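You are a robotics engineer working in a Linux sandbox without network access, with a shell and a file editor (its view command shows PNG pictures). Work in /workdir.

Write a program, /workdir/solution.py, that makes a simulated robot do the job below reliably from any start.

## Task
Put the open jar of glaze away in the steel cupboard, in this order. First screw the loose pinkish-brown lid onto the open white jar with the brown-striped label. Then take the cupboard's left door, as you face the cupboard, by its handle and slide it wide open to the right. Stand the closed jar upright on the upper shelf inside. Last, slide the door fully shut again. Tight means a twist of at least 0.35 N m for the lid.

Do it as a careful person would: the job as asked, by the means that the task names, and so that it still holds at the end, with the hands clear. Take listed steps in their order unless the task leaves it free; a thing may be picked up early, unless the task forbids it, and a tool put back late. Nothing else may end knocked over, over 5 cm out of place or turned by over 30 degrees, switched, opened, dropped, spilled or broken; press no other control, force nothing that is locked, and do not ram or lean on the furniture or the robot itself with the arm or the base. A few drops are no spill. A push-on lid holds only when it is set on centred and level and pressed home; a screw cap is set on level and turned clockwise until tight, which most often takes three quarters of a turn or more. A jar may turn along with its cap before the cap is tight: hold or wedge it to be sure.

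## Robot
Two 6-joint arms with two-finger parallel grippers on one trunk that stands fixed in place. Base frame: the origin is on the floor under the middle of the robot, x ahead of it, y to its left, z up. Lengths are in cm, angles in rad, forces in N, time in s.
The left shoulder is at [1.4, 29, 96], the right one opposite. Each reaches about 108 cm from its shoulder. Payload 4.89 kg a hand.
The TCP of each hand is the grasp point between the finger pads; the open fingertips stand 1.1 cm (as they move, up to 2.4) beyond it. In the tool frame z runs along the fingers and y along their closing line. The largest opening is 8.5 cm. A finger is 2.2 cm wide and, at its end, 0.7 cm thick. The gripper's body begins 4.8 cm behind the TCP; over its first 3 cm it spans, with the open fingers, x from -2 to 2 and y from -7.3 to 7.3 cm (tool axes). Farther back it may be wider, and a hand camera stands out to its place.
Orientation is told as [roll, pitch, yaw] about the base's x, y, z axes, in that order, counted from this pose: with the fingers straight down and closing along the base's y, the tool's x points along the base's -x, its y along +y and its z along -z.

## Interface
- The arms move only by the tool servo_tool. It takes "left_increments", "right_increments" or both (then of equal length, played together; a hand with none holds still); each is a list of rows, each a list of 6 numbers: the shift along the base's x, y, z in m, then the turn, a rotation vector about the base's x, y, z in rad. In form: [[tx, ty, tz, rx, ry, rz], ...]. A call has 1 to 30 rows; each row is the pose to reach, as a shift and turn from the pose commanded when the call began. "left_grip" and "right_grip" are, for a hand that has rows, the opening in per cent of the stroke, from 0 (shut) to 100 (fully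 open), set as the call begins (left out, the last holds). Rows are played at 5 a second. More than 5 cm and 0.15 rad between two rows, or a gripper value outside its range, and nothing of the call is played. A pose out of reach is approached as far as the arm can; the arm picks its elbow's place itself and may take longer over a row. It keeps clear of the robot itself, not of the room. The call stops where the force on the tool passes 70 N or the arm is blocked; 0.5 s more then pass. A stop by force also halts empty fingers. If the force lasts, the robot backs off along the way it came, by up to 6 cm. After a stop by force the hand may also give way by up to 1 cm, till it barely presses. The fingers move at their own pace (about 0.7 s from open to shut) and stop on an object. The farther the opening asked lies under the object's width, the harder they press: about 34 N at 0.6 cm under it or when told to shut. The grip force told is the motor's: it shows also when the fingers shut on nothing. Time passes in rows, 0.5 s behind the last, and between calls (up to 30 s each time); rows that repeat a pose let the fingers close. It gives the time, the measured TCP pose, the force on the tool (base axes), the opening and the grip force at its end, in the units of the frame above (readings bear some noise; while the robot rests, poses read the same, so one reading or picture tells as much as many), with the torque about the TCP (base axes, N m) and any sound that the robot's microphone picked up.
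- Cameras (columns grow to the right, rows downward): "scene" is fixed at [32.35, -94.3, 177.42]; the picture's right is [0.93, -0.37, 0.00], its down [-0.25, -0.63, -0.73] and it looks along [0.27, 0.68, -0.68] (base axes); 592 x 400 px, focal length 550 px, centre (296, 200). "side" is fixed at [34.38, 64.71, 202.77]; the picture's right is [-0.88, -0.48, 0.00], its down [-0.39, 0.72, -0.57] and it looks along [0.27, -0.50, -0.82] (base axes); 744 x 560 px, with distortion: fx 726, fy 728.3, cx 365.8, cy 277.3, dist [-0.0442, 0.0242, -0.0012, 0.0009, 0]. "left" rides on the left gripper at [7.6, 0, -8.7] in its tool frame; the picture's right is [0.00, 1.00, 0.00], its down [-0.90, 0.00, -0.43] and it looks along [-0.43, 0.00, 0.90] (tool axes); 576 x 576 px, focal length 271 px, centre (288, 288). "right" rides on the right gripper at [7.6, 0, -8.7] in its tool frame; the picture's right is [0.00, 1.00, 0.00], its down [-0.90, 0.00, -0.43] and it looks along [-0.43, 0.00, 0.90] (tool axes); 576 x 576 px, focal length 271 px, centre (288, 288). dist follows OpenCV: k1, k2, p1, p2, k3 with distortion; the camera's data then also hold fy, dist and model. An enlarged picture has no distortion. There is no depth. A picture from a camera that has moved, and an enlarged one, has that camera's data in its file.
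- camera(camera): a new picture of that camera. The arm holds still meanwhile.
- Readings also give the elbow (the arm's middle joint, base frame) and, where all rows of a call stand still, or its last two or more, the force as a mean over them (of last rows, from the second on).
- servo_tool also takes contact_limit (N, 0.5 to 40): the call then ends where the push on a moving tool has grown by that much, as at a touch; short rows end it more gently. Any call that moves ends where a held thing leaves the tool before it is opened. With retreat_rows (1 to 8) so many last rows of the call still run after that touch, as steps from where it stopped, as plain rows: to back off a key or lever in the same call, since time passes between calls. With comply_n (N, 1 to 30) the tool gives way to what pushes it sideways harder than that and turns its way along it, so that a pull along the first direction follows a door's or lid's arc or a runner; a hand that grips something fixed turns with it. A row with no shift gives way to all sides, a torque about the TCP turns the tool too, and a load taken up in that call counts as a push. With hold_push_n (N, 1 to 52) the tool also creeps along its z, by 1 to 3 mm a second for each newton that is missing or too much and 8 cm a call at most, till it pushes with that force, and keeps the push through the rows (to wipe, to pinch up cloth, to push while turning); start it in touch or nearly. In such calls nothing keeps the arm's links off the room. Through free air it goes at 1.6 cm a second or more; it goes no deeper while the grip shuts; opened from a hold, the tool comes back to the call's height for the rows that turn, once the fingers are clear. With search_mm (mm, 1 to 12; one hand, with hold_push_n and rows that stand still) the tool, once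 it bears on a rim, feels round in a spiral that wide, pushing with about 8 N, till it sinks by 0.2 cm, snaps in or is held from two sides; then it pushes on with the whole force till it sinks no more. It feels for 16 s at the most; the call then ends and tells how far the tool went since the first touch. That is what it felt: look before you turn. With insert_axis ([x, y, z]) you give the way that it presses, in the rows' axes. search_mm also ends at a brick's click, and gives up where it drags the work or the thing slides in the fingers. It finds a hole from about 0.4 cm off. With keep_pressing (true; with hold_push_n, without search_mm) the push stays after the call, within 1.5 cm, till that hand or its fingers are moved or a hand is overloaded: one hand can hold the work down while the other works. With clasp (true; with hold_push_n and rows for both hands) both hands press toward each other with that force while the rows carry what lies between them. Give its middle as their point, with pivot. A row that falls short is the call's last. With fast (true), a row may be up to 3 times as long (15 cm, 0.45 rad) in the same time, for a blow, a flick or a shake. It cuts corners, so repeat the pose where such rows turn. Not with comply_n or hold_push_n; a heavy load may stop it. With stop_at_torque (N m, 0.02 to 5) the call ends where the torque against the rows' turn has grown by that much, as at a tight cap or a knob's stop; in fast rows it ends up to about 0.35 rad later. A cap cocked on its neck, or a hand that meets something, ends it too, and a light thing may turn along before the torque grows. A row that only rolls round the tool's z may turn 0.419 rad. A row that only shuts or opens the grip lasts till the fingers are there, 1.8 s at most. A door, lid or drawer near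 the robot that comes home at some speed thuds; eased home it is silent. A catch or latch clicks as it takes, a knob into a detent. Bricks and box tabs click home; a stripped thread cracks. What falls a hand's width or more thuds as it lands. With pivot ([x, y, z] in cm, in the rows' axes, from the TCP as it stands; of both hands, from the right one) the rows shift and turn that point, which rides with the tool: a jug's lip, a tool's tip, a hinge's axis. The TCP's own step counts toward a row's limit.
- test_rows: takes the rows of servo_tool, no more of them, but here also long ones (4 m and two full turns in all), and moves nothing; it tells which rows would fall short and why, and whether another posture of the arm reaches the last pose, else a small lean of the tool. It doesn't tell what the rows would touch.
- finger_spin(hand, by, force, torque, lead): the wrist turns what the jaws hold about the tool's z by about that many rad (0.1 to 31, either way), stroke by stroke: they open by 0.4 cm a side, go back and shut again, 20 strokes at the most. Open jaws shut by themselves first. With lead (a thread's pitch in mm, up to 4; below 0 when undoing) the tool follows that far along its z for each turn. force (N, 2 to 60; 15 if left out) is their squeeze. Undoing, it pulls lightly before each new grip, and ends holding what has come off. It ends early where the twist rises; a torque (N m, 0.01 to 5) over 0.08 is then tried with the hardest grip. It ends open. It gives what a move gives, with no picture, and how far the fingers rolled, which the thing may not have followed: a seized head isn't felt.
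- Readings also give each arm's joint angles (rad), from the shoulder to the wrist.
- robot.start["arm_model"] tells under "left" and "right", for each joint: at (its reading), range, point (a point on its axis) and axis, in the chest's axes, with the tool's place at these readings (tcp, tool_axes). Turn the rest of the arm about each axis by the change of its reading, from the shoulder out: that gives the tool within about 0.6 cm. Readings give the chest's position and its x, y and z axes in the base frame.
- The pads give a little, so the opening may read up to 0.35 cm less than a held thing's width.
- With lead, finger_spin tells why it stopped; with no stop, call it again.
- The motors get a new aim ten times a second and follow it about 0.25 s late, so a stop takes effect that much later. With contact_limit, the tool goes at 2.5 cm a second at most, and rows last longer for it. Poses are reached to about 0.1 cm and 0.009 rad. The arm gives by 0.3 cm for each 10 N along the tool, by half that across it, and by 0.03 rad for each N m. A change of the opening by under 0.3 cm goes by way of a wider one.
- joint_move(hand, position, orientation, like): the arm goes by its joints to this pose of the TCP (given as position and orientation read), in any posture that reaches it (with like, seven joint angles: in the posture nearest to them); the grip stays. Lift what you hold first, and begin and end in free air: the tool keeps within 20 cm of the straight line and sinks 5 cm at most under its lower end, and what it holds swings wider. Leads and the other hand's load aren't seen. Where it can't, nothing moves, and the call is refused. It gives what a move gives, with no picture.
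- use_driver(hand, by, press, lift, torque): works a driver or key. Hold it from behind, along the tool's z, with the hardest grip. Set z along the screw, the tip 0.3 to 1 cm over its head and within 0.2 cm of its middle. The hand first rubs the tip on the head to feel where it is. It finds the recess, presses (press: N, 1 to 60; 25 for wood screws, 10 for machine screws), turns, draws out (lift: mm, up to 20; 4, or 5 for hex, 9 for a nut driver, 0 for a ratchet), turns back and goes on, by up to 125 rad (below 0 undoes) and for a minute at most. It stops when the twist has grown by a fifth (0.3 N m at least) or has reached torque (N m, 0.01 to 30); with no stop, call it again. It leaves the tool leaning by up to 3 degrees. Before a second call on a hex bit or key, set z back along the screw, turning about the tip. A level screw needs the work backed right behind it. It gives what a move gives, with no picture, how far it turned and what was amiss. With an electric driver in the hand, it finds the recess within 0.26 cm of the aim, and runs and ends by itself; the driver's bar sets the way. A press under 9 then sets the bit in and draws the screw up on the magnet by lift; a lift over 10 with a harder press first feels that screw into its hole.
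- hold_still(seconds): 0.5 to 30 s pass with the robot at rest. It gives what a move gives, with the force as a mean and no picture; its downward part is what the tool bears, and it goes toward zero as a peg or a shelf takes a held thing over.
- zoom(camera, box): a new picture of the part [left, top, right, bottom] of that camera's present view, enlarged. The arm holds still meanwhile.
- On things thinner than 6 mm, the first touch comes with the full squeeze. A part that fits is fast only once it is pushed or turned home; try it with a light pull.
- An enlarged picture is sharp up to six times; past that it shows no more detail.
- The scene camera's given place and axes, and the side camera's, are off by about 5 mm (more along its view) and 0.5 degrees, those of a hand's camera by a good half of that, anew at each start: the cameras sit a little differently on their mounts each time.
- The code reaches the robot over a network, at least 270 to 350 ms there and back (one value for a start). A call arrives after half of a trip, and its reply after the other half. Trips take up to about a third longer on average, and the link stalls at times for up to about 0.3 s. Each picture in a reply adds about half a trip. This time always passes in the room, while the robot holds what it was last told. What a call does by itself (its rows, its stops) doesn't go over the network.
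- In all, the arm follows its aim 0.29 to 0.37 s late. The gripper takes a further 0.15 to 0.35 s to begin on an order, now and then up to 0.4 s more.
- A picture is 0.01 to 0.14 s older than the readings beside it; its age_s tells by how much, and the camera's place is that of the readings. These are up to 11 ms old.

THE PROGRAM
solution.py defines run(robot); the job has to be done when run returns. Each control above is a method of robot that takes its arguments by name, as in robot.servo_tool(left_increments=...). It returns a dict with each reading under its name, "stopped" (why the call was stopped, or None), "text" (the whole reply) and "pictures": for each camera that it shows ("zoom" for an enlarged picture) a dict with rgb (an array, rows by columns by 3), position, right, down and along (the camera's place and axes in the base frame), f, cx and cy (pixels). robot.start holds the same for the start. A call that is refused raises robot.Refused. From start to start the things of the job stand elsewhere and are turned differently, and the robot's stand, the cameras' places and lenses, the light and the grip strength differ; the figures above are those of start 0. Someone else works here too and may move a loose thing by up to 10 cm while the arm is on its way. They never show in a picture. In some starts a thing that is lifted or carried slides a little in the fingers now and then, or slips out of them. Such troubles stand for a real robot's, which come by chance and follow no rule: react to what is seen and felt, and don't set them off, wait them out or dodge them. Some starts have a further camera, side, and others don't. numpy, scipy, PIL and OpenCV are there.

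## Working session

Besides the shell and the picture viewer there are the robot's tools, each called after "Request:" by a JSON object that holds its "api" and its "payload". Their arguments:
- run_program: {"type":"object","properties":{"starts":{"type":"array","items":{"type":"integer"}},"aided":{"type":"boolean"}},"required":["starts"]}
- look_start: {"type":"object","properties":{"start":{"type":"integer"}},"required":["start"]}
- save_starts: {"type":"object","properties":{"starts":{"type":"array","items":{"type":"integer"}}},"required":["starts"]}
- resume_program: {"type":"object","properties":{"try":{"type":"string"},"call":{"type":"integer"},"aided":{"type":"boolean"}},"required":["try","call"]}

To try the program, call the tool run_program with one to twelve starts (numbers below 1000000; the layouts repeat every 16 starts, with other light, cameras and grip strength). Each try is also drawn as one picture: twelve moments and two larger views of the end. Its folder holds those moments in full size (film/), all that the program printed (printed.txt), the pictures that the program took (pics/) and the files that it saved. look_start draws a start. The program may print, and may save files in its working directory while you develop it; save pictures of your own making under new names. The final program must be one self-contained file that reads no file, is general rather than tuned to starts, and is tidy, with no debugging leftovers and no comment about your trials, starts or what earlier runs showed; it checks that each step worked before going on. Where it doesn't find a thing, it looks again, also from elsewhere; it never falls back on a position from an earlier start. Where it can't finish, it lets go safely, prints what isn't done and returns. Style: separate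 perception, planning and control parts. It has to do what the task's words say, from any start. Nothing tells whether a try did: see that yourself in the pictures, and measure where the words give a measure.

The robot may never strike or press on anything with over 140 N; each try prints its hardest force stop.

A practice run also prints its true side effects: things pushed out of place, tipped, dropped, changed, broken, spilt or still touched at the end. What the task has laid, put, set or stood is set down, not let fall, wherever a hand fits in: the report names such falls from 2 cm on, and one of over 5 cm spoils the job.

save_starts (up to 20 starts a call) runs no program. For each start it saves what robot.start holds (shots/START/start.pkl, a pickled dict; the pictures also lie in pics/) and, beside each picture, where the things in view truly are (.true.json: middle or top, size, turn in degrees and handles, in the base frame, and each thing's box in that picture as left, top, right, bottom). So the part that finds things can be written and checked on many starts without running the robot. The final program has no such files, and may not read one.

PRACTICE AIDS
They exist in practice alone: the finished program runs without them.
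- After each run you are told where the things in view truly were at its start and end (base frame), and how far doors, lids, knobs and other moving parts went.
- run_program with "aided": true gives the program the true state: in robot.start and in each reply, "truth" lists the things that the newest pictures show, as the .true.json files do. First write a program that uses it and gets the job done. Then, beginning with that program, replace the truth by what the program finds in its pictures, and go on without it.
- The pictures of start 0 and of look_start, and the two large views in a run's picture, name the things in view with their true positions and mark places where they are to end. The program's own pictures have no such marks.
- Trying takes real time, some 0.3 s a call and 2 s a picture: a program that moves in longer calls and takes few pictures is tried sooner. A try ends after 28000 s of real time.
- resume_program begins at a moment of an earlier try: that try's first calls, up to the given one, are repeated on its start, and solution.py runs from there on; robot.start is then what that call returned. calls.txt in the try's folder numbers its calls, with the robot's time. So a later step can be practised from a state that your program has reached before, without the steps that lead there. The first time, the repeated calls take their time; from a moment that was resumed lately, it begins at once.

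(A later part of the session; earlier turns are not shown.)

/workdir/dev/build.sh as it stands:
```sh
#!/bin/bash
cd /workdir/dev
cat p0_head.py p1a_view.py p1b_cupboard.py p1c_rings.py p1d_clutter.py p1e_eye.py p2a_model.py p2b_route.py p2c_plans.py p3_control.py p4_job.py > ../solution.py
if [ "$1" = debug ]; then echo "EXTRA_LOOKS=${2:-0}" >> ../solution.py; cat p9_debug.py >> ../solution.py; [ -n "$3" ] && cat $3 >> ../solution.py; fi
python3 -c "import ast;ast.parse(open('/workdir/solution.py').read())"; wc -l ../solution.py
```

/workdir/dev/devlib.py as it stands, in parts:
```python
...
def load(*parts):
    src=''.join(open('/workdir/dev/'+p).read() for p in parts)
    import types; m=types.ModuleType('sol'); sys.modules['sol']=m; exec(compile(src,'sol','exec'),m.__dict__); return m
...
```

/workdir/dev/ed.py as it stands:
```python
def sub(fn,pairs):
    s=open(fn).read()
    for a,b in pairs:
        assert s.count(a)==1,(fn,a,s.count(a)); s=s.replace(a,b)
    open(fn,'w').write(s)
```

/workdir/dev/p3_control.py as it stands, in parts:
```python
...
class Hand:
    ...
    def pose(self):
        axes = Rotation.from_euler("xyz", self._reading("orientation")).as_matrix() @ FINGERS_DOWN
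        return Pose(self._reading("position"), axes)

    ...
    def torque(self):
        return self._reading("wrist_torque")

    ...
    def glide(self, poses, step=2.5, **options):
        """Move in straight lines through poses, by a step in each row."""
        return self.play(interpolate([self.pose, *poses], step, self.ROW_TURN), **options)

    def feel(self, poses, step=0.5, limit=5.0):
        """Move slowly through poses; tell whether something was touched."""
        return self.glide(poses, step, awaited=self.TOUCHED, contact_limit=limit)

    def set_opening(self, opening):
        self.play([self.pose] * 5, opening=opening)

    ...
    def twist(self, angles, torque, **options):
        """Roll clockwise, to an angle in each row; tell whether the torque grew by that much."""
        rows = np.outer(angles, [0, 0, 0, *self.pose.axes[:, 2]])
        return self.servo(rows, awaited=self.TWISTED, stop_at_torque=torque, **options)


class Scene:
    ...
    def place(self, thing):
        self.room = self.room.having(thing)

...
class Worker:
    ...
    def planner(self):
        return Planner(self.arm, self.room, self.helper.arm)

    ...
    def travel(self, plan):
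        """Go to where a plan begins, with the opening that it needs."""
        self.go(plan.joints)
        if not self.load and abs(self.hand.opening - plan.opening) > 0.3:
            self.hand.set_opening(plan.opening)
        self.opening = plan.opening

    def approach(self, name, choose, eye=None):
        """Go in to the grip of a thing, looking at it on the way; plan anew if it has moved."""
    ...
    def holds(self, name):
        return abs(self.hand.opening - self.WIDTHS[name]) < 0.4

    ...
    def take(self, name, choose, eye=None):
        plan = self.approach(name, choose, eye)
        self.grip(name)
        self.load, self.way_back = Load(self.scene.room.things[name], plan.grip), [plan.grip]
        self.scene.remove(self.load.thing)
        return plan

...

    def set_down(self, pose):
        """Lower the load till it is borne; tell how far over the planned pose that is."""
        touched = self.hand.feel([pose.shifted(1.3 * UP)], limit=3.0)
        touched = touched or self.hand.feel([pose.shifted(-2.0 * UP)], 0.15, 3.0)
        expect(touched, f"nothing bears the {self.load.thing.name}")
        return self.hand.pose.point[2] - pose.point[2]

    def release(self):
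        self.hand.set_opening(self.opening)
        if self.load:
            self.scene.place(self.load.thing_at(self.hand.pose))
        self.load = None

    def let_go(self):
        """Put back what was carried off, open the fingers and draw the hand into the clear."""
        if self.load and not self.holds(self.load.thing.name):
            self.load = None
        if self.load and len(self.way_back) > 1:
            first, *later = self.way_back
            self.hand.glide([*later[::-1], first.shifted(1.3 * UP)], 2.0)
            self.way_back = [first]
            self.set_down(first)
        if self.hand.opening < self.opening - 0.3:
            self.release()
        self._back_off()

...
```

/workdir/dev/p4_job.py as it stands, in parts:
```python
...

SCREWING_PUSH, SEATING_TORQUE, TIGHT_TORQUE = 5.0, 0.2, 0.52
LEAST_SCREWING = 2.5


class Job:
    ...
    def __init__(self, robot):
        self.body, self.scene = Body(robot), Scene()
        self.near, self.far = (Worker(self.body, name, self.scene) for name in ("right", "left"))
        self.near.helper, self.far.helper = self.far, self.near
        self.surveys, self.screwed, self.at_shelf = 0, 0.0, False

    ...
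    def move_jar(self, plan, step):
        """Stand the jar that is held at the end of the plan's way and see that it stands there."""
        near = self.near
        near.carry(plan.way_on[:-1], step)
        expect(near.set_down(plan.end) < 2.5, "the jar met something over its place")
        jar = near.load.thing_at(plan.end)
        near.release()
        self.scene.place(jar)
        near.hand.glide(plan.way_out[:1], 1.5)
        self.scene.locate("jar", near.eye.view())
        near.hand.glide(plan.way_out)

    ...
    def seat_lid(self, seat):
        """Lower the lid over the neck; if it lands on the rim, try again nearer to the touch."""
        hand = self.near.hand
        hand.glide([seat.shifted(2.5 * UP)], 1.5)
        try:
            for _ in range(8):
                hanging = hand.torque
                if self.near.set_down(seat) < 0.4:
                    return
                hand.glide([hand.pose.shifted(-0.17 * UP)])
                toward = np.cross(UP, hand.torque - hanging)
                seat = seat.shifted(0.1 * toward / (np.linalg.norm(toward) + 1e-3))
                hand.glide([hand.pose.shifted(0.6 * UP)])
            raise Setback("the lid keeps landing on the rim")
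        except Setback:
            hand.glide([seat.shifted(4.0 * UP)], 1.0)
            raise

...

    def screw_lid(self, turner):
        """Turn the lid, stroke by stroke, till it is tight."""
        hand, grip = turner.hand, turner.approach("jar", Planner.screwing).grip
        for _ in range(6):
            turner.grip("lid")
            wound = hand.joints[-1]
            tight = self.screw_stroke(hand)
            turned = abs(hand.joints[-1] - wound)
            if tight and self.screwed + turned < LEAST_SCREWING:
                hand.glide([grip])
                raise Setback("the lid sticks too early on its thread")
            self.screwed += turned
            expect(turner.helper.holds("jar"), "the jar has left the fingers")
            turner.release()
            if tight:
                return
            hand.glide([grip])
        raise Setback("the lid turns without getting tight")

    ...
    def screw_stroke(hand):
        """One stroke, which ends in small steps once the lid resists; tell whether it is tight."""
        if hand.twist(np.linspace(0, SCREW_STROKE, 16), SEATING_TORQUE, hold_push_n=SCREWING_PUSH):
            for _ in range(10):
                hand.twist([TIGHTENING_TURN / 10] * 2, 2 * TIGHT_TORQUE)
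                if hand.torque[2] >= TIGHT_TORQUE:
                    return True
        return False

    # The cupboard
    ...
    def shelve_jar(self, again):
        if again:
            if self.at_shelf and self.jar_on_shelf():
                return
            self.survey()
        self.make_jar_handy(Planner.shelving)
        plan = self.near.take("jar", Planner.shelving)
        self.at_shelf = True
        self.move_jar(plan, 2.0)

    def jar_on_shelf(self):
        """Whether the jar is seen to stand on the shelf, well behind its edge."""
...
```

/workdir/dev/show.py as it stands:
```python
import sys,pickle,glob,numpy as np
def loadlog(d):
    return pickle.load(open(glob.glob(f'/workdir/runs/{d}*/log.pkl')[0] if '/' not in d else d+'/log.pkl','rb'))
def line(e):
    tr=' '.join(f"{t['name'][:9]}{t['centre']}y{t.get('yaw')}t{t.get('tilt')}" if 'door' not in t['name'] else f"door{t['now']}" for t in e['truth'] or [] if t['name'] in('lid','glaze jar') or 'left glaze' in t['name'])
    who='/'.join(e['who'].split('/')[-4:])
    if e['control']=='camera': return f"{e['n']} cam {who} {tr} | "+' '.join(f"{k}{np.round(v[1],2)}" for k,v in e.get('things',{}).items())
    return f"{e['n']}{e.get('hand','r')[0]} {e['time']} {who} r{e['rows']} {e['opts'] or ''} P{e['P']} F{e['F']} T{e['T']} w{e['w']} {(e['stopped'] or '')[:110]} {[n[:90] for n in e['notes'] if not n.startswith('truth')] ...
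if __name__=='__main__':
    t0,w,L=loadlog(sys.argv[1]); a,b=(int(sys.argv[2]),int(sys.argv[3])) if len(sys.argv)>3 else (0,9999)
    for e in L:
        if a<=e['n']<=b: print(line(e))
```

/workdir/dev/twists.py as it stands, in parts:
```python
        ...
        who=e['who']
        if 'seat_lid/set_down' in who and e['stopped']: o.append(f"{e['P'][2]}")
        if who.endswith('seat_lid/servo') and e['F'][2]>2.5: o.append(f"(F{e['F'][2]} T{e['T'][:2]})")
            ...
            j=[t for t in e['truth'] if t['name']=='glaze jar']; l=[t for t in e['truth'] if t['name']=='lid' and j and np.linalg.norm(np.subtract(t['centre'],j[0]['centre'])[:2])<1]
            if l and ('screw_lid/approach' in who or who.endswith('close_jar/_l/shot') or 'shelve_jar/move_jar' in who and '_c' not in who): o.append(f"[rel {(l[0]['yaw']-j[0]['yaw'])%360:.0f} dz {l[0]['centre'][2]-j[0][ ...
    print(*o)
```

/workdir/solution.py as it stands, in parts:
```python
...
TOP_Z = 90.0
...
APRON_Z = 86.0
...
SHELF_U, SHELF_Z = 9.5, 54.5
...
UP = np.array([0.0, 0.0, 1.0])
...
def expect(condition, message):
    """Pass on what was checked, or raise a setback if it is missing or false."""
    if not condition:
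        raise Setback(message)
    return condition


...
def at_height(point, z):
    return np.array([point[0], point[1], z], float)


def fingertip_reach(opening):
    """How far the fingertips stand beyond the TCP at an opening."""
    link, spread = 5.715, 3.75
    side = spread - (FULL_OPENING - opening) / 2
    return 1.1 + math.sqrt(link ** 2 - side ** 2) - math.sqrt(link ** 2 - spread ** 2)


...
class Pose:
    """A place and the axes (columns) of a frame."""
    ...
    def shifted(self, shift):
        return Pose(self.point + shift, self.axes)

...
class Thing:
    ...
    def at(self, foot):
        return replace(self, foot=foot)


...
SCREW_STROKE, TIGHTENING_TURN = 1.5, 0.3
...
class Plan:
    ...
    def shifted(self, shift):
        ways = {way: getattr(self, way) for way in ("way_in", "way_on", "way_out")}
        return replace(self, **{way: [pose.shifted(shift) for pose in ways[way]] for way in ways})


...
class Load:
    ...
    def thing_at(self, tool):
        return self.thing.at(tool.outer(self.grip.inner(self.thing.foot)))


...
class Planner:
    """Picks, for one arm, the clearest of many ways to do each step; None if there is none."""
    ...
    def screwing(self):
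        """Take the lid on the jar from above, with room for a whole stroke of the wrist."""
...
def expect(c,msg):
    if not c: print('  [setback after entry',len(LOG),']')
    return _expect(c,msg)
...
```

View /workdir/view/m.png

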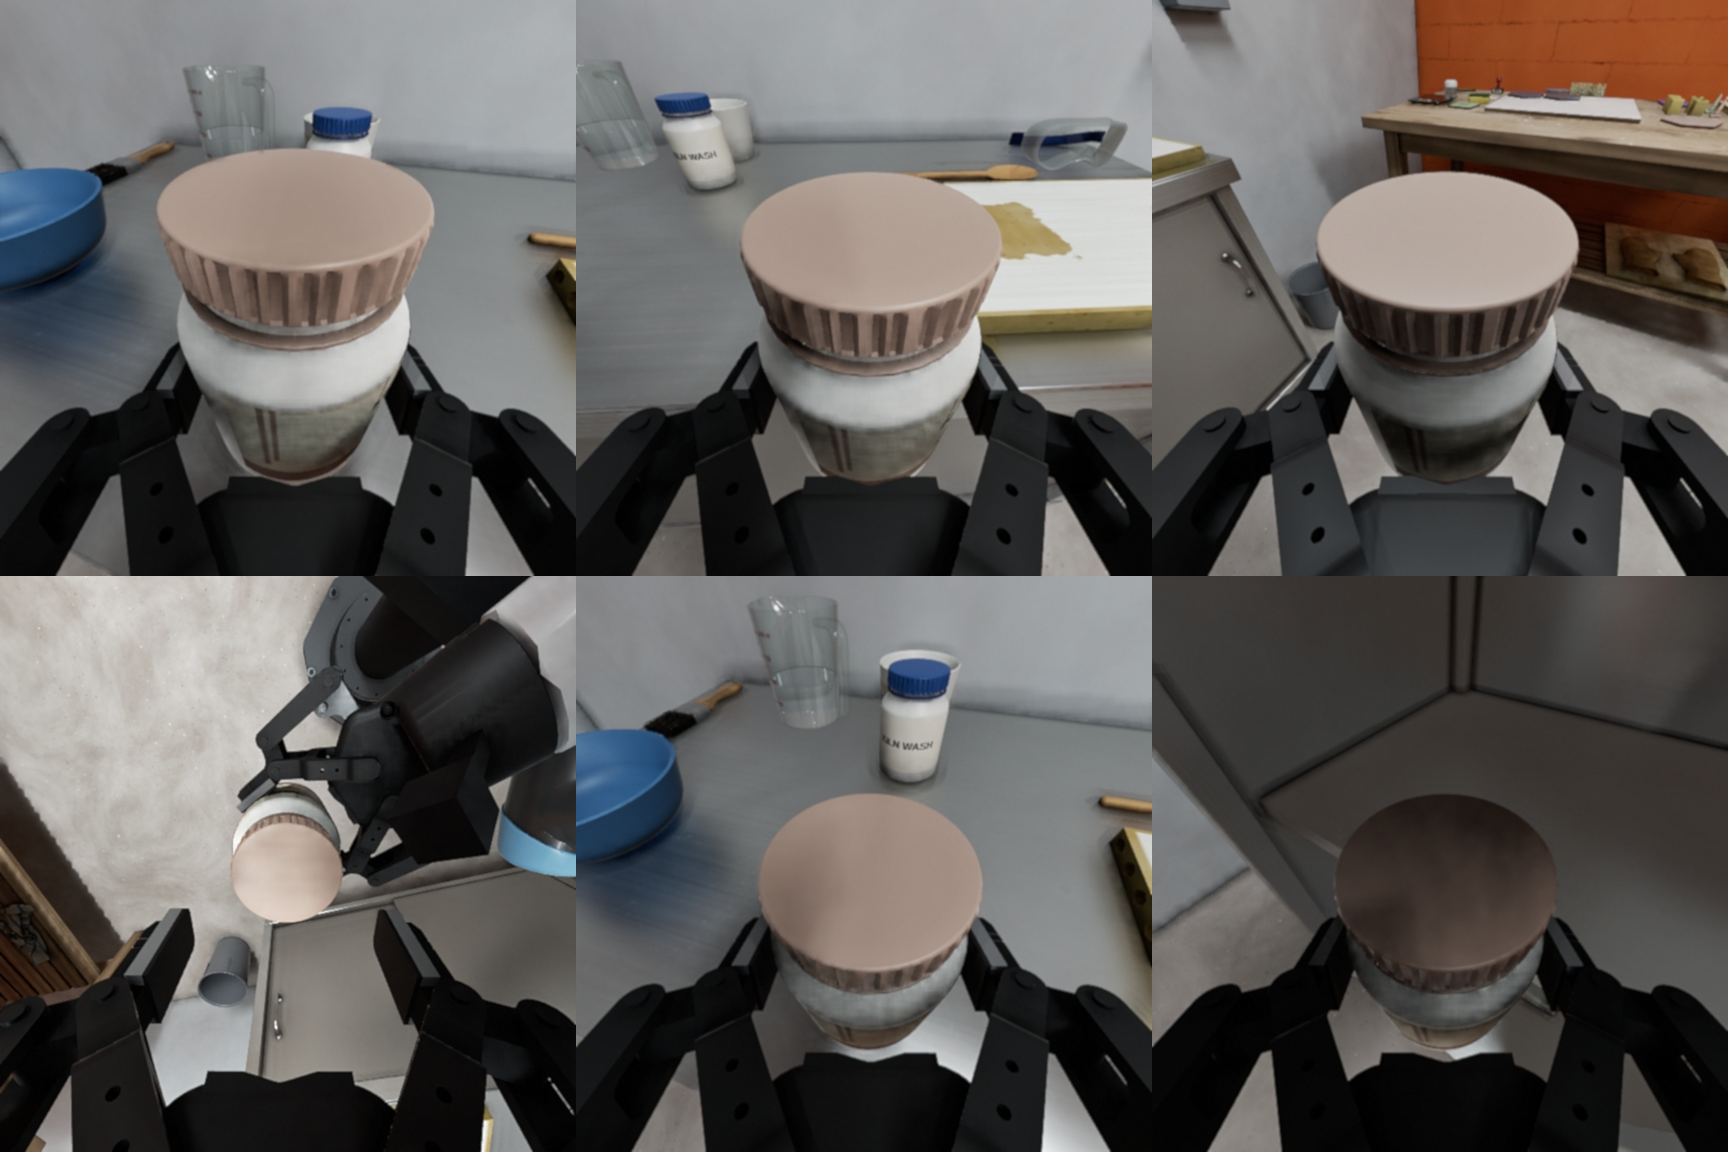

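```bash
cd /workdir/dev; mkdir -p old/v2; cp p*.py old/v2/; python3 - <<'EOF'
from ed import sub
sub('p3_control.py',[
('''    def set_opening(self, opening):
''','''    def touch_down(self, pose, depth=2.0):
        """Go down, past a pose if need be, to a touch; tell how far over the pose that is."""
        touched = self.feel([pose.shifted(1.3 * UP)], limit=3.0)
        touched = touched or self.feel([pose.shifted(-depth * UP)], 0.15, 3.0)
        expect(touched, "nothing was felt under the hand")
        return self.pose.point[2] - pose.point[2]

    def set_opening(self, opening):
'''),
('''    def set_down(self, pose):
        """Lower the load till it is borne; tell how far over the planned pose that is."""
        touched = self.hand.feel([pose.shifted(1.3 * UP)], limit=3.0)
        touched = touched or self.hand.feel([pose.shifted(-2.0 * UP)], 0.15, 3.0)
        expect(touched, f"nothing bears the {self.load.thing.name}")
        return self.hand.pose.point[2] - pose.point[2]

    def release(self):
        self.hand.set_opening(self.opening)
        if self.load:
            self.scene.place(self.load.thing_at(self.hand.pose))
        self.load = None
''','''    def release(self):
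        """Open the fingers; a load is taken to stand under them, on the top or on the shelf."""
        self.hand.set_opening(self.opening)
        if self.load:
            thing, self.load = self.load.thing_at(self.hand.pose), None
            support = TOP_Z if thing.foot[2] > APRON_Z else SHELF_Z
            self.scene.place(thing.at(at_height(thing.foot, support)))
'''),
('''        if self.load and not self.holds(self.load.thing.name):
            self.load = None
        if self.load and len(self.way_back) > 1:
            first, *later = self.way_back
            self.hand.glide([*later[::-1], first.shifted(1.3 * UP)], 2.0)
            self.way_back = [first]
            self.set_down(first)
        if self.hand.opening < self.opening - 0.3:
''','''        if self.load and self.holds(self.load.thing.name) and len(self.way_back) > 1:
            self.hand.glide(self.way_back[:0:-1], 2.0)
            del self.way_back[1:]
            self.hand.touch_down(self.way_back[0])
        if self.load or self.hand.opening < self.opening - 0.3:
'''),
])
sub('p4_job.py',[
('''SCREWING_PUSH, SEATING_TORQUE, TIGHT_TORQUE = 5.0, 0.2, 0.52
LEAST_SCREWING = 2.5
''','''FEELING_OPENING = 4.6
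SCREWING_PUSH, LEAST_SCREWING = 5.0, 2.5
SEATING_TORQUE, TIGHT_TORQUE, AIMED_TORQUE = 0.2, 0.45, 0.52
'''),
('self.surveys, self.screwed, self.at_shelf = 0, 0.0, False','self.surveys, self.screwed = 0, 0.0'),
('''        expect(near.set_down(plan.end) < 2.5, "the jar met something over its place")
        jar = near.load.thing_at(plan.end)
        near.release()
        self.scene.place(jar)
''','''        expect(near.hand.touch_down(plan.end) < 2.5, "the jar met something over its place")
        near.release()
'''),
('if self.near.set_down(seat) < 0.4:','if hand.touch_down(seat) < 0.4:'),
('''    def screw_lid(self, turner):
        """Turn the lid, stroke by stroke, till it is tight."""
        hand, grip = turner.hand, turner.approach("jar", Planner.screwing).grip
''','''    def reach_lid(self, turner):
        """Feel how high the lid is on the held jar, put the fingers round it and give that pose."""
        hand, plan = turner.hand, expect(turner.planner.screwing(), "the arm cannot get at the lid")
        turner.travel(plan)
        hand.set_opening(FEELING_OPENING)
        tips_on_lid = Pose(self.jar.top + fingertip_reach(FEELING_OPENING) * UP, plan.grip.axes)
        grip = plan.grip.shifted(hand.touch_down(tips_on_lid, depth=3.0) * UP)
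        hand.glide([hand.pose.shifted(0.7 * UP)])
        hand.set_opening(plan.opening)
        expect(not hand.feel([grip]), "the fingers do not pass the lid")
        return grip

    def screw_lid(self, turner):
        """Turn the lid, stroke by stroke, till it is tight."""
        hand, grip = turner.hand, self.reach_lid(turner)
'''),
('''        if hand.twist(np.linspace(0, SCREW_STROKE, 16), SEATING_TORQUE, hold_push_n=SCREWING_PUSH):
            for _ in range(10):
                hand.twist([TIGHTENING_TURN / 10] * 2, 2 * TIGHT_TORQUE)
                if hand.torque[2] >= TIGHT_TORQUE:
                    return True
        return False
''','''        angles = np.linspace(0, SCREW_STROKE, 16)
        if not hand.twist(angles, SEATING_TORQUE, hold_push_n=SCREWING_PUSH):
            return False
        for _ in range(10):
            hand.twist([TIGHTENING_TURN / 10] * 2, 2 * AIMED_TORQUE)
            if hand.torque[2] >= AIMED_TORQUE:
                break
        return hand.torque[2] >= TIGHT_TORQUE
'''),
('if self.at_shelf and self.jar_on_shelf():','if self.jar.foot[2] < APRON_Z and self.jar_on_shelf():'),
('''        plan = self.near.take("jar", Planner.shelving)
        self.at_shelf = True
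        self.move_jar(plan, 2.0)
''','''        self.move_jar(self.near.take("jar", Planner.shelving), 2.0)
'''),
])
sub('twists.py',[("'seat_lid/set_down' in who","('seat_lid/touch_down' in who or 'reach_lid/touch_down' in who)"),("'screw_lid/approach' in who","'hold_jar/take/approach' in who")])
EOF
./build.sh debug 1; cd ..; python3 -m pyflakes solution.py 2>/dev/null | head
```

```text
1601 ../solution.py
```

Request:
{"api": "run_program", "payload": {"starts": [0,1,3,4,6,7,8,9,11,13,14,18], "aided": true}}

```text
start 0: the program ran to its end; ended at 396 s after 190 calls; force stops 0; side effects: none; picture: runs/023_start0/film.png
truly, at the start (base frame, cm): glaze jar middle [86.5, -14.9, 95.6], turned 158.0 degrees; left glaze cupboard sliding door middle [74.2, -3.4, 52.8], slid to 0.0 (shut 0.0, open 44.0)
truly, at the end (base frame, cm): glaze jar middle [88.0, 0.1, 60.1], turned 156.0 degrees; left glaze cupboard sliding door middle [74.2, -3.4, 52.8], slid to -0.0 (shut 0.0, open 44.0)
truly, parts that move: left glaze cupboard sliding door slides from 0 (shut) to 440 (open) mm: 0 at the start, 0 to 440 on the way, -0 at the end; right glaze cupboard sliding door slides from 0 (shut) to 440 (open) mm: 0 at the start, 0 to 0 on the way, 0 at the end
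The jar is closed and put away, and the door is shut.

start 1: the program ran to its end; ended at 322 s after 160 calls; force stops 0; side effects: none; picture: runs/023_start1/film.png
truly, at the start (base frame, cm): glaze jar middle [84.9, -26.4, 95.6], turned -5.0 degrees; left glaze cupboard sliding door middle [84.2, -8.4, 52.8], slid to 0.0 (shut 0.0, open 44.0)
truly, at the end (base frame, cm): glaze jar middle [97.7, -10.5, 60.1], turned -7.0 degrees; left glaze cupboard sliding door middle [84.2, -8.4, 52.8], slid to -0.0 (shut 0.0, open 44.0)
truly, parts that move: left glaze cupboard sliding door slides from 0 (shut) to 440 (open) mm: 0 at the start, 0 to 440 on the way, -0 at the end; right glaze cupboard sliding door slides from 0 (shut) to 440 (open) mm: 0 at the start, 0 to 0 on the way, 0 at the end
The jar is closed and put away, and the door is shut.

start 3: the program ran to its end; ended at 382 s after 184 calls; force stops 0; side effects: none; picture: runs/023_start3/film.png
truly, at the start (base frame, cm): glaze jar middle [99.0, -26.6, 95.6], turned 102.0 degrees; left glaze cupboard sliding door middle [84.2, -13.4, 52.8], slid to 0.0 (shut 0.0, open 44.0)
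truly, at the end (base frame, cm): glaze jar middle [98.0, -10.1, 60.1], turned 126.0 degrees; left glaze cupboard sliding door middle [84.2, -13.4, 52.8], slid to -0.0 (shut 0.0, open 44.0)
truly, parts that move: left glaze cupboard sliding door slides from 0 (shut) to 440 (open) mm: 0 at the start, 0 to 440 on the way, -0 at the end; right glaze cupboard sliding door slides from 0 (shut) to 440 (open) mm: 0 at the start, 0 to 0 on the way, 0 at the end
The jar is closed and put away, and the door is shut.

start 4: the program ran to its end; ended at 323 s after 157 calls; force stops 0; side effects: none; picture: runs/023_start4/film.png
truly, at the start (base frame, cm): glaze jar middle [80.6, -18.3, 95.6], turned 40.0 degrees; left glaze cupboard sliding door middle [79.2, -8.4, 52.8], slid to 0.0 (shut 0.0, open 44.0)
truly, at the end (base frame, cm): glaze jar middle [92.4, -5.1, 60.1], turned 47.0 degrees; left glaze cupboard sliding door middle [79.2, -8.4, 52.8], slid to -0.0 (shut 0.0, open 44.0)
truly, parts that move: left glaze cupboard sliding door slides from 0 (shut) to 440 (open) mm: 0 at the start, 0 to 440 on the way, -0 at the end; right glaze cupboard sliding door slides from 0 (shut) to 440 (open) mm: 0 at the start, 0 to 0 on the way, 0 at the end
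The jar is closed and put away, and the door is shut.

start 6: the program ran to its end; ended at 342 s after 162 calls; force stops 0; side effects: none; picture: runs/023_start6/film.png
truly, at the start (base frame, cm): glaze jar middle [78.0, -8.1, 95.6], turned -3.0 degrees; left glaze cupboard sliding door middle [74.2, -8.4, 52.8], slid to 0.0 (shut 0.0, open 44.0)
truly, at the end (base frame, cm): glaze jar middle [87.5, -0.2, 60.1], turned 5.0 degrees; left glaze cupboard sliding door middle [74.2, -8.4, 52.8], slid to 0.0 (shut 0.0, open 44.0)
truly, parts that move: left glaze cupboard sliding door slides from 0 (shut) to 440 (open) mm: 0 at the start, 0 to 435.1 on the way, 0 at the end; right glaze cupboard sliding door slides from 0 (shut) to 440 (open) mm: 0 at the start, 0 to 0 on the way, 0 at the end
The jar is closed and put away, and the door is shut.

start 7: the program ran to its end; ended at 447 s after 239 calls; force stops 0; side effects: rinse bowl tipped; rinse bowl was pushed out of place; rinse bowl is still touched; rinse bowl was dropped, not set down; picture: runs/023_start7/film.png
truly, at the start (base frame, cm): glaze jar middle [82.9, -25.8, 95.6], turned -99.0 degrees; left glaze cupboard sliding door middle [59.2, -8.4, 52.8], slid to 0.0 (shut 0.0, open 44.0); lid middle [72.0, -32.0, 90.7], turned -180.0 degrees
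truly, at the end (base frame, cm): glaze jar middle [74.8, 0.3, 60.1], turned -72.0 degrees; left glaze cupboard sliding door middle [59.2, -8.4, 52.8], slid to -0.0 (shut 0.0, open 44.0)
truly, parts that move: left glaze cupboard sliding door slides from 0 (shut) to 440 (open) mm: 0 at the start, 0 to 440 on the way, -0 at the end; right glaze cupboard sliding door slides from 0 (shut) to 440 (open) mm: 0 at the start, 0 to 0 on the way, 0 at the end
  [setback after entry 22 ]
Could not screw the lid on tight: the jar is not where it was.
  [setback after entry 60 ]
Could not screw the lid on tight: the arm cannot get at the jar.
  [setback after entry 73 ]
Could not screw the lid on tight: the arm cannot get at the jar.
The jar is closed and put away, and the door is shut.

start 8: the program ran to its end; ended at 328 s after 161 calls; force stops 0; side effects: none; picture: runs/023_start8/film.png
truly, at the start (base frame, cm): glaze jar middle [85.6, -17.9, 95.6], turned -3.0 degrees; left glaze cupboard sliding door middle [79.2, -8.4, 52.8], slid to 0.0 (shut 0.0, open 44.0)
truly, at the end (base frame, cm): glaze jar middle [93.4, -5.1, 60.1], turned 7.0 degrees; left glaze cupboard sliding door middle [79.2, -8.4, 52.8], slid to 0.01 (shut 0.0, open 44.0)
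truly, parts that move: left glaze cupboard sliding door slides from 0 (shut) to 440 (open) mm: 0 at the start, 0 to 440 on the way, 0.1 at the end; right glaze cupboard sliding door slides from 0 (shut) to 440 (open) mm: 0 at the start, 0 to 0 on the way, 0 at the end
The jar is closed and put away, and the door is shut.

start 9: the program ran to its end; ended at 326 s after 167 calls; force stops 0; side effects: none; picture: runs/023_start9/film.png
truly, at the start (base frame, cm): glaze jar middle [85.0, -13.3, 95.6], turned -164.0 degrees; left glaze cupboard sliding door middle [74.2, -8.4, 52.8], slid to 0.0 (shut 0.0, open 44.0)
truly, at the end (base frame, cm): glaze jar middle [87.9, -0.7, 60.1], turned -157.0 degrees; left glaze cupboard sliding door middle [74.2, -9.2, 52.8], slid to 0.74 (shut 0.0, open 44.0)
truly, parts that move: left glaze cupboard sliding door slides from 0 (shut) to 440 (open) mm: 0 at the start, 0 to 440 on the way, 7.4 at the end; right glaze cupboard sliding door slides from 0 (shut) to 440 (open) mm: 0 at the start, 0 to 0 on the way, 0 at the end
The jar is closed and put away, and the door is shut.

start 11: the program ran to its end; ended at 333 s after 159 calls; force stops 0; side effects: none; picture: runs/023_start11/film.png
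truly, at the start (base frame, cm): glaze jar middle [65.1, -29.4, 95.6], turned 49.0 degrees; left glaze cupboard sliding door middle [64.2, -3.4, 52.8], slid to 0.0 (shut 0.0, open 44.0); rinsing bowl middle [76.0, 12.0, 93.6], turned -180.0 degrees; lid middle [77.0, -27.0, 90.7], turned -180.0 degrees
truly, at the end (base frame, cm): glaze jar middle [77.1, 5.0, 60.1], turned 65.0 degrees; left glaze cupboard sliding door middle [64.2, -3.4, 52.8], slid to 0.0 (shut 0.0, open 44.0)
truly, parts that move: left glaze cupboard sliding door slides from 0 (shut) to 440 (open) mm: 0 at the start, 0 to 440 on the way, 0 at the end; right glaze cupboard sliding door slides from 0 (shut) to 440 (open) mm: 0 at the start, 0 to 0 on the way, 0 at the end
The jar is closed and put away, and the door is shut.

start 13: the program ran to its end; ended at 388 s after 213 calls; force stops 0; side effects: glaze jar tipped; picture: runs/023_start13/film.png
truly, at the start (base frame, cm): glaze jar middle [78.0, -24.6, 95.6], turned 167.0 degrees; left glaze cupboard sliding door middle [79.2, -3.4, 52.8], slid to 0.0 (shut 0.0, open 44.0)
truly, at the end (base frame, cm): glaze jar middle [108.3, -33.1, 3.8], turned 150.0 degrees; left glaze cupboard sliding door middle [79.2, -47.4, 52.8], slid to 44.0 (shut 0.0, open 44.0); lid middle [101.7, -15.0, 100.9], turned -90.0 degrees; kiln wash jar middle [101.7, -15.0, 95.6], turned -90.0 degrees
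truly, parts that move: left glaze cupboard sliding door slides from 0 (shut) to 440 (open) mm: 0 at the start, 0 to 440 on the way, 440 at the end; right glaze cupboard sliding door slides from 0 (shut) to 440 (open) mm: 0 at the start, 0 to 0 on the way, 0 at the end
  [setback after entry 88 ]
Could not stand the jar on the shelf: the jar has left the fingers.
  [setback after entry 110 ]
Could not stand the jar on the shelf: the jar has left the fingers.
  [setback after entry 122 ]
Could not stand the jar on the shelf: the jar is not in sight.
  [setback after entry 131 ]
Could not stand the jar on the shelf: the jar is not in sight.
  [setback after entry 140 ]
Could not stand the jar on the shelf: the jar is not in sight.
  [setback after entry 149 ]
Could not stand the jar on the shelf: the jar is not in sight.
Not done: stand the jar on the shelf, slide the door shut, draw the arm back

start 14: the program ran to its end; ended at 457 s after 222 calls; force stops 0; side effects: none; picture: runs/023_start14/film.png
truly, at the start (base frame, cm): glaze jar middle [85.8, -19.3, 95.6], turned -96.0 degrees; left glaze cupboard sliding door middle [64.2, -13.4, 52.8], slid to 0.0 (shut 0.0, open 44.0); lid middle [77.0, -37.0, 90.7], turned -180.0 degrees; rinsing bowl middle [76.0, 2.0, 93.6], turned -180.0 degrees
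truly, at the end (base frame, cm): glaze jar middle [77.7, -4.8, 60.1], turned -79.0 degrees; left glaze cupboard sliding door middle [64.2, -13.4, 52.8], slid to -0.0 (shut 0.0, open 44.0)
truly, parts that move: left glaze cupboard sliding door slides from 0 (shut) to 440 (open) mm: 0 at the start, 0 to 440 on the way, -0 at the end; right glaze cupboard sliding door slides from 0 (shut) to 440 (open) mm: 0 at the start, 0 to 0 on the way, 0 at the end
  [setback after entry 108 ]
Could not stand the jar on the shelf: stopped in row 9 (right hand): the held thing left the tool; the commanded pose is now the measured one.
The jar is closed and put away, and the door is shut.

start 18: the program ran to its end; ended at 444 s after 216 calls; force stops 0; side effects: none; picture: runs/023_start18/film.png
truly, at the start (base frame, cm): glaze jar middle [63.7, 88.6, 95.6], turned 62.0 degrees; left glaze cupboard sliding door middle [47.8, 78.3, 52.8], slid to 0.0 (shut 0.0, open 44.0); rinsing bowl middle [45.2, 97.6, 93.6], turned -135.0 degrees
truly, at the end (base frame, cm): glaze jar middle [54.7, 89.7, 60.1], turned 93.0 degrees; left glaze cupboard sliding door middle [47.8, 78.3, 52.8], slid to -0.0 (shut 0.0, open 44.0)
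truly, parts that move: left glaze cupboard sliding door slides from 0 (shut) to 440 (open) mm: 0 at the start, 0 to 440 on the way, -0 at the end; right glaze cupboard sliding door slides from 0 (shut) to 440 (open) mm: 0 at the start, 0 to 0 on the way, 0 at the end
The jar is closed and put away, and the door is shut.
```

```bash
cd /workdir/dev; python3 twists.py 023_; python3 show.py 023_start13 70 125 | cut -c1-250
```

```text
023_start0 grip 34.5 | taps 102.64 [rel 1 dz 5.6 t0] [rel 1 dz 5.6 t0] 104.11 
    w6.44 F3 1.50:T0.02/dz-0.08/F4,2 
    w6.33 F1 1.50:T0.04/dz-0.10/F2,6 
    w6.43 F2 1.36:T-0.29/dz-0.10/F2,1! 1.38:T0.16 1.40:T0.27 1.43:T0.34 1.46:T0.35 1.48:T0.44 1.52:T0.48 1.55:T0.45 1.57:T0.54 [rel 101 dz 5.3 t0]
023_start1 grip 25.2 | taps 102.74 [rel 184 dz 5.6 t0] [rel 184 dz 5.6 t0] 104.11 
    w6.42 F0 1.50:T0.02/dz-0.10/F2,5 
    w6.37 F3 1.49:T0.06/dz-0.09/F1,6 
    w6.45 F3 1.38:T-0.26/dz-0.09/F1,2! 1.39:T0.16 1.42:T0.28 1.45:T0.31 1.48:T0.39 1.51:T0.43 1.54:T0.49 1.56:T0.5 1.59:T0.53 [rel 285 dz 5.3 t0]
023_start11 grip 23.3 | taps 102.48 [rel 130 dz 5.6 t0] [rel 130 dz 5.6 t0] 104.11 
    w6.44 F3 1.49:T0.05/dz-0.10/F3,6 
    w6.49 F4 1.50:T0.02/dz-0.07/F5,3 
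    w6.34 F8 1.38:T-0.3/dz-0.08/F1,0! 1.39:T0.11 1.42:T0.33 1.45:T0.35 1.48:T0.42 1.50:T0.44 1.53:T0.47 1.57:T0.54 [rel 231 dz 5.3 t0]
023_start13 grip 39.2 | taps 102.61 [rel 16 dz 5.6 t0] [rel 16 dz 5.6 t0] 104.1 
    w6.38 F4 1.50:T0.04/dz-0.13/F3,4 
    w6.47 F3 1.49:T0.07/dz-0.10/F4,6 
    w6.44 F7 1.38:T-0.34/dz-0.09/F2,0! 1.38:T0.29 1.41:T0.3 1.44:T0.37 1.47:T0.39 1.49:T0.45 1.52:T0.48 1.55:T0.39 1.58:T0.48 1.61:T0.54
023_start14 grip 32.4 | taps 102.44 [rel 258 dz 5.6 t0] [rel 258 dz 5.6 t0] 104.1 
    w6.45 F0 1.49:T0.06/dz-0.10/F4,5 
    w6.45 F0 1.50:T0.06/dz-0.04/F4,3 
    w6.4 F4 1.36:T-0.3/dz-0.07/F0,0! 1.37:T0.09 1.40:T0.3 1.43:T0.35 1.46:T0.36 1.48:T0.4 1.51:T0.42 1.54:T0.5 1.57:T0.44 1.60:T0.58 [rel 358 dz 5.3 t0]
023_start18 grip 43.4 | taps 103.19 (F3.5 T[0.08, -0.05]) 102.34 [rel 146 dz 5.6 t0] [rel 146 dz 5.6 t0] 106.87 
    w6.4 F2 1.49:T0.01/dz-0.19/F2,5 
    w6.48 F3 1.49:T0.09/dz-0.16/F4,5 
    w6.4 F2 1.38:T-0.28/dz-0.15/F1,1! 1.40:T0.08 1.42:T0.34 1.45:T0.37 1.48:T0.37 1.51:T0.43 1.54:T0.46 1.57:T0.57 [rel 246 dz 5.3 t0]
023_start3 grip 33.4 | taps 102.87 [rel 79 dz 5.6 t0] [rel 79 dz 5.6 t0] 104.1 
    w6.44 F4 1.50:T0.04/dz-0.05/F1,6 
    w6.35 F1 1.50:T0.06/dz-0.11/F4,6 
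    w6.46 F6 1.37:T-0.29/dz-0.07/F1,2! 1.38:T0.19 1.41:T0.32 1.43:T0.33 1.47:T0.33 1.49:T0.44 1.52:T0.49 1.55:T0.48 1.58:T0.53 [rel 178 dz 5.3 t0]
023_start4 grip 26.5 | taps 102.62 [rel 141 dz 5.6 t0] [rel 141 dz 5.6 t0] 104.1 
    w6.4 F5 1.49:T0.07/dz-0.09/F2,4 
    w6.48 F3 1.50:T0.04/dz-0.10/F5,4 
    w6.4 F3 1.38:T-0.23/dz-0.08/F1,1! 1.40:T0.12 1.42:T0.23 1.45:T0.28 1.48:T0.33 1.51:T0.45 1.54:T0.51 1.57:T0.57 [rel 240 dz 5.3 t0]
023_start6 grip 34.3 | taps 102.48 [rel 165 dz 5.6 t0] [rel 165 dz 5.6 t0] 104.08 
    w6.49 F4 1.49:T0.05/dz-0.09/F2,4 
    w6.37 F3 1.50:T0.03/dz-0.07/F6,4 
    w6.41 F6 1.34:T-0.25/dz-0.09/F2,0! 1.36:T0.05 1.39:T0.09 1.41:T0.3 1.44:T0.37 1.47:T0.36 1.50:T0.44 1.53:T0.46 1.56:T0.55 [rel 266 dz 5.3 t0]
023_start7 grip 39.4 | taps 103.33 102.48 [rel 279 dz 5.6 t0] [rel 279 dz 5.6 t0] 104.1 
    w6.42 F0 1.50:T0.06/dz-0.07/F2,5 
    w6.49 F1 1.50:T0.07/dz-0.05/F3,3 
    w6.39 F3 1.37:T-0.32/dz-0.08/F3,3! 1.39:T0.04 1.41:T0.34 1.44:T0.39 1.47:T0.42 1.50:T0.51 1.53:T0.55 [rel 20 dz 5.3 t0]
023_start8 grip 34.3 | taps 102.65 [rel 184 dz 5.6 t0] [rel 184 dz 5.6 t0] 104.12 
    w6.36 F1 1.49:T0.03/dz-0.08/F4,2 
    w6.47 F0 1.49:T0.04/dz-0.09/F5,5 
    w6.45 F3 1.37:T-0.26/dz-0.07/F1,0! 1.38:T0.17 1.41:T0.33 1.44:T0.37 1.47:T0.38 1.49:T0.45 1.52:T0.41 1.55:T0.52 [rel 285 dz 5.3 t0]
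023_start9 grip 28.3 | taps 102.65 [rel 326 dz 5.6 t0] [rel 326 dz 5.6 t0] 104.1 
    w6.41 F1 1.50:T-0.03/dz-0.07/F2,4 
    w6.41 F1 1.49:T0.06/dz-0.09/F2,5 
    w6.49 F3 1.39:T-0.3/dz-0.12/F1,-1! 1.41:T0.11 1.43:T0.3 1.46:T0.28 1.49:T0.41 1.52:T0.42 1.55:T0.52 [rel 68 dz 5.3 t0]
70 cam close_jar/_l glaze jar[78.0, -24.7, 95.6]y166.0t0 door0.0 lid[78.0, -24.7, 100.9]y-80.0t0 lid[101.7, -15.0, 100.9]y-90.0t0 | jar[ 77.97 -24.75  90.  ]
71r 197.3 travel/go/follow/servo r28  P[67.42, 21.03, 63.21] F[-0.1, 0.3, 0.3] T[0.02, 0.03, -0.04] w7.93  
72r 198.9 travel/go/follow/servo r1  P[67.43, 21.04, 63.23] F[-0.9, -0.3, 0.7] T[-0.02, 0.0, 0.04] w7.93  
73r 201.8 slide_door/travel/set_opening/servo r6 {'right_grip': 47.05882352941176} P[67.43, 21.03, 63.23] F[0.5, 0.3, -0.2] T[-0.01, 0.01, -0.01] w4.06  
74r 205.8 slide_door/feel/servo r15 {'contact_limit': 5.0} P[74.27, 21.08, 63.25] F[-0.5, -0.1, -0.6] T[0.07, -0.01, 0.0] w4.06  
75r 208.6 slide_door/grip/set_opening/servo r6 {'right_grip': 0.0} P[74.28, 20.99, 63.25] F[-0.8, -2.8, 0.2] T[0.13, 0.1, 0.03] w1.07  
76r 214.7 slide_door/servo r23  P[74.24, -21.33, 63.25] F[-2.5, 2.5, 2.2] T[-0.11, -0.19, 0.12] w1.07  
77r 220.0 slide_door/feel/servo r28 {'contact_limit': 8.0} P[74.26, -23.01, 63.27] F[-3.2, 1.8, 2.4] T[-0.01, 0.11, 0.14] w1.07 stopped in row 22 (right hand): the force on the tool changed by as much as was asked; the commanded pose now  
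78r 223.2 slide_door/release/set_opening/servo r6 {'right_grip': 47.05882352941176} P[74.26, -23.01, 63.27] F[0.1, 0.0, -0.2] T[0.02, -0.02, 0.02] w4.04  
79r 225.5 slide_door/servo r4  P[67.34, -22.99, 63.27] F[-0.3, -1.0, -0.3] T[-0.04, -0.04, 0.01] w4.04  
80r 233.6 travel/go/follow/servo r28  P[66.16, -21.89, 101.96] F[0.9, 0.4, 0.5] T[-0.01, 0.01, 0.01] w4.04  
81r 235.8 travel/go/follow/servo r4  P[64.86, -20.68, 108.84] F[-0.4, 0.0, -0.1] T[0.01, 0.01, 0.0] w4.04  
82r 238.6 approach/travel/set_opening/servo r6 {'right_grip': 100.0} P[64.89, -20.69, 108.8] F[-0.1, 0.0, 0.4] T[-0.01, 0.01, -0.01] w8.52  
83 cam shelve_jar/take/approach glaze jar[78.0, -24.7, 95.6]y166.0t0 door44.0 lid[78.0, -24.7, 100.9]y-80.0t0 lid[101.7, -15.0, 100.9]y-90.0t0 | jar[ 77.97 -24.75  90.  ]
84r 242.1 shelve_jar/take/approach/servo r7  P[70.63, -22.66, 100.33] F[0.0, -0.5, 0.3] T[-0.03, -0.01, 0.01] w8.52  
85 cam shelve_jar/take/approach glaze jar[78.0, -24.7, 95.6]y166.0t0 door44.0 lid[78.0, -24.7, 100.9]y-80.0t0 lid[101.7, -15.0, 100.9]y-90.0t0 | jar[ 77.58 -24.67  90.  ]
86r 247.2 take/approach/feel/servo r18 {'contact_limit': 5.0} P[77.29, -24.46, 96.99] F[0.0, 0.4, -1.2] T[-0.01, -0.03, -0.01] w8.52  
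87r 249.8 take/grip/set_opening/servo r6 {'right_grip': 0.0} P[77.29, -24.49, 97.0] F[-0.2, 0.0, 0.4] T[-0.03, 0.02, -0.02] w7.55  
88r 252.8 move_jar/_c/carry/servo r3  P[77.11, -24.49, 100.56] F[-1.6, 1.2, 9.2] T[-0.08, -0.05, -0.06] w6.58  
89r 256.1 let_go/release/set_opening/servo r6 {'right_grip': 100.0} P[77.08, -24.45, 100.76] F[-0.6, -1.1, 1.2] T[-0.01, -0.01, 0.02] w8.52  
90r 258.9 let_go/let_go/_back_off/servo r7  P[70.29, -22.39, 103.33] F[-0.1, 0.2, 0.7] T[0.03, -0.02, -0.01] w8.52  
91 cam _l glaze jar[77.9, -24.7, 95.6]y172.0t0 door44.0 lid[77.9, -24.7, 100.9]y-75.0t0 lid[101.7, -15.0, 100.9]y-90.0t0 | jar[ 77.59 -24.57  90.  ]
92r 266.5 travel/go/follow/servo r28  P[73.99, -37.83, 125.55] F[-0.4, -0.7, -1.0] T[0.01, 0.03, 0.0] w8.52  
93r 268.7 travel/go/follow/servo r4  P[72.11, -38.86, 127.96] F[0.6, 0.0, -0.7] T[0.04, -0.02, 0.01] w8.52  
94 cam shelve_jar/survey glaze jar[77.9, -24.7, 95.6]y172.0t0 door44.0 lid[77.9, -24.7, 100.9]y-75.0t0 | jar[ 77.59 -24.57  90.  ]
95r 271.7 shelve_jar/survey/servo r5  P[72.32, -25.01, 128.79] F[-0.3, 0.1, -0.9] T[0.01, 0.0, 0.01] w8.52  
96 cam shelve_jar/survey glaze jar[77.9, -24.7, 95.6]y172.0t0 door44.0 lid[77.9, -24.7, 100.9]y-75.0t0 lid[101.7, -15.0, 100.9]y-90.0t0 | jar[ 77.59 -24.57  90.  ]
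97r 275.0 shelve_jar/survey/servo r6  P[71.11, -10.93, 127.37] F[-0.7, 0.4, 0.3] T[-0.03, 0.05, 0.02] w8.52  
98 cam shelve_jar/survey glaze jar[77.9, -24.7, 95.6]y172.0t0 door44.0 lid[77.9, -24.7, 100.9]y-75.0t0 lid[101.7, -15.0, 100.9]y-90.0t0 | jar[ 77.59 -24.57  90.  ]
99r 278.1 shelve_jar/survey/servo r6  P[79.18, -21.9, 119.96] F[0.3, 0.3, 0.3] T[0.05, -0.02, -0.01] w8.52  
100 cam shelve_jar/survey glaze jar[77.9, -24.7, 95.6]y172.0t0 door44.0 lid[77.9, -24.7, 100.9]y-75.0t0 lid[101.7, -15.0, 100.9]y-90.0t0 | jar[ 77.59 -24.57  90.  ]
101r 292.2 travel/go/follow/servo r28  P[67.49, -20.05, 109.54] F[-0.1, -0.6, -1.2] T[-0.02, 0.01, -0.02] w8.52  
102r 294.3 travel/go/follow/servo r4  P[64.65, -20.57, 108.98] F[0.3, -0.5, 1.0] T[0.02, -0.01, -0.01] w8.52  
103 cam shelve_jar/take/approach glaze jar[77.9, -24.7, 95.6]y172.0t0 door44.0 lid[77.9, -24.7, 100.9]y-75.0t0 lid[101.7, -15.0, 100.9]y-90.0t0 | jar[ 77.93 -24.57  90.  ]
104r 297.6 shelve_jar/take/approach/servo r7  P[70.8, -22.58, 100.11] F[0.1, -0.3, -0.8] T[0.01, 0.02, 0.0] w8.52  
105 cam shelve_jar/take/approach glaze jar[77.9, -24.7, 95.6]y172.0t0 door44.0 lid[77.9, -24.7, 100.9]y-75.0t0 lid[101.7, -15.0, 100.9]y-90.0t0 | jar[ 77.56 -24.58  90.  ]
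106r 302.8 take/approach/feel/servo r18 {'contact_limit': 5.0} P[77.15, -24.34, 97.14] F[-0.5, 0.4, 0.1] T[-0.01, 0.02, 0.03] w8.52  
107r 305.7 take/grip/set_opening/servo r6 {'right_grip': 0.0} P[77.15, -24.36, 97.14] F[0.2, -0.7, 0.4] T[0.0, -0.06, 0.01] w7.49  
108r 307.8 move_jar/_c/carry/servo r3  P[77.31, -24.42, 99.92] F[-0.2, -0.7, -4.5] T[0.02, 0.03, 0.03] w7.49  
109 cam shelve_jar/move_jar/_c glaze jar[78.1, -24.7, 98.4]y172.0t0 door44.0 lid[78.1, -24.7, 103.7]y-74.0t0 lid[101.7, -15.0, 100.9]y-90.0t0 | 
110r 311.9 move_jar/_c/carry/servo r7  P[67.51, -21.52, 99.95] F[-1.7, 1.3, 0.8] T[-0.01, -0.04, 0.01] w5.19  
111r 314.7 let_go/release/set_opening/servo r6 {'right_grip': 100.0} P[67.54, -21.56, 99.92] F[-0.4, -0.6, -0.1] T[-0.01, -0.02, 0.0] w8.52  ['heard: thud, thud']
112r 317.5 let_go/let_go/_back_off/servo r7  P[60.48, -19.43, 103.46] F[-0.2, -0.1, -0.6] T[-0.02, 0.02, 0.02] w8.52  
113 cam _l glaze jar[108.3, -33.1, 3.8]y150.0t90 door44.0 lid[101.7, -15.0, 100.9]y-90.0t0 | jar[ 67.91 -21.65  90.  ]
114r 325.2 travel/go/follow/servo r28  P[72.51, -18.24, 124.5] F[-0.2, 0.8, 0.6] T[0.03, 0.0, 0.0] w8.52  
115r 327.5 travel/go/follow/servo r5  P[72.24, -18.92, 128.04] F[0.9, -0.3, 0.8] T[-0.01, 0.01, 0.0] w8.52  
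116 cam shelve_jar/survey glaze jar[108.3, -33.1, 3.8]y150.0t90 door44.0 lid[101.7, -15.0, 100.9]y-90.0t0 | jar[ 67.91 -21.65  90.  ]
117r 330.7 shelve_jar/survey/servo r6  P[72.08, -4.83, 129.03] F[-0.1, 0.5, -0.3] T[-0.01, 0.01, 0.01] w8.52  
118 cam shelve_jar/survey glaze jar[108.3, -33.1, 3.8]y150.0t90 door44.0 lid[101.7, -15.0, 100.9]y-90.0t0 | jar[ 67.91 -21.65  90.  ]
119r 333.8 shelve_jar/survey/servo r6  P[71.16, 9.08, 127.19] F[0.1, -0.5, -0.4] T[0.02, -0.01, 0.01] w8.52  
120 cam shelve_jar/survey glaze jar[108.3, -33.1, 3.8]y150.0t90 door44.0 | jar[ 67.91 -21.65  90.  ]
121r 336.9 shelve_jar/survey/servo r6  P[79.1, -1.91, 119.92] F[-0.7, -0.6, -0.2] T[0.0, -0.02, -0.02] w8.52  
122 cam shelve_jar/survey glaze jar[108.3, -33.1, 3.8]y150.0t90 door44.0 lid[101.7, -15.0, 100.9]y-90.0t0 | jar[ 67.91 -21.65  90.  ]
123 cam _l glaze jar[108.3, -33.1, 3.8]y150.0t90 door44.0 lid[101.7, -15.0, 100.9]y-90.0t0 | jar[ 67.91 -21.65  90.  ]
124r 344.8 travel/go/follow/servo r18  P[72.3, -53.95, 128.12] F[0.4, 1.1, 0.2] T[0.02, -0.03, 0.03] w8.52  
125 cam shelve_jar/survey glaze jar[108.3, -33.1, 3.8]y150.0t90 door44.0 | jar[ 67.91 -21.65  90.  ]
```

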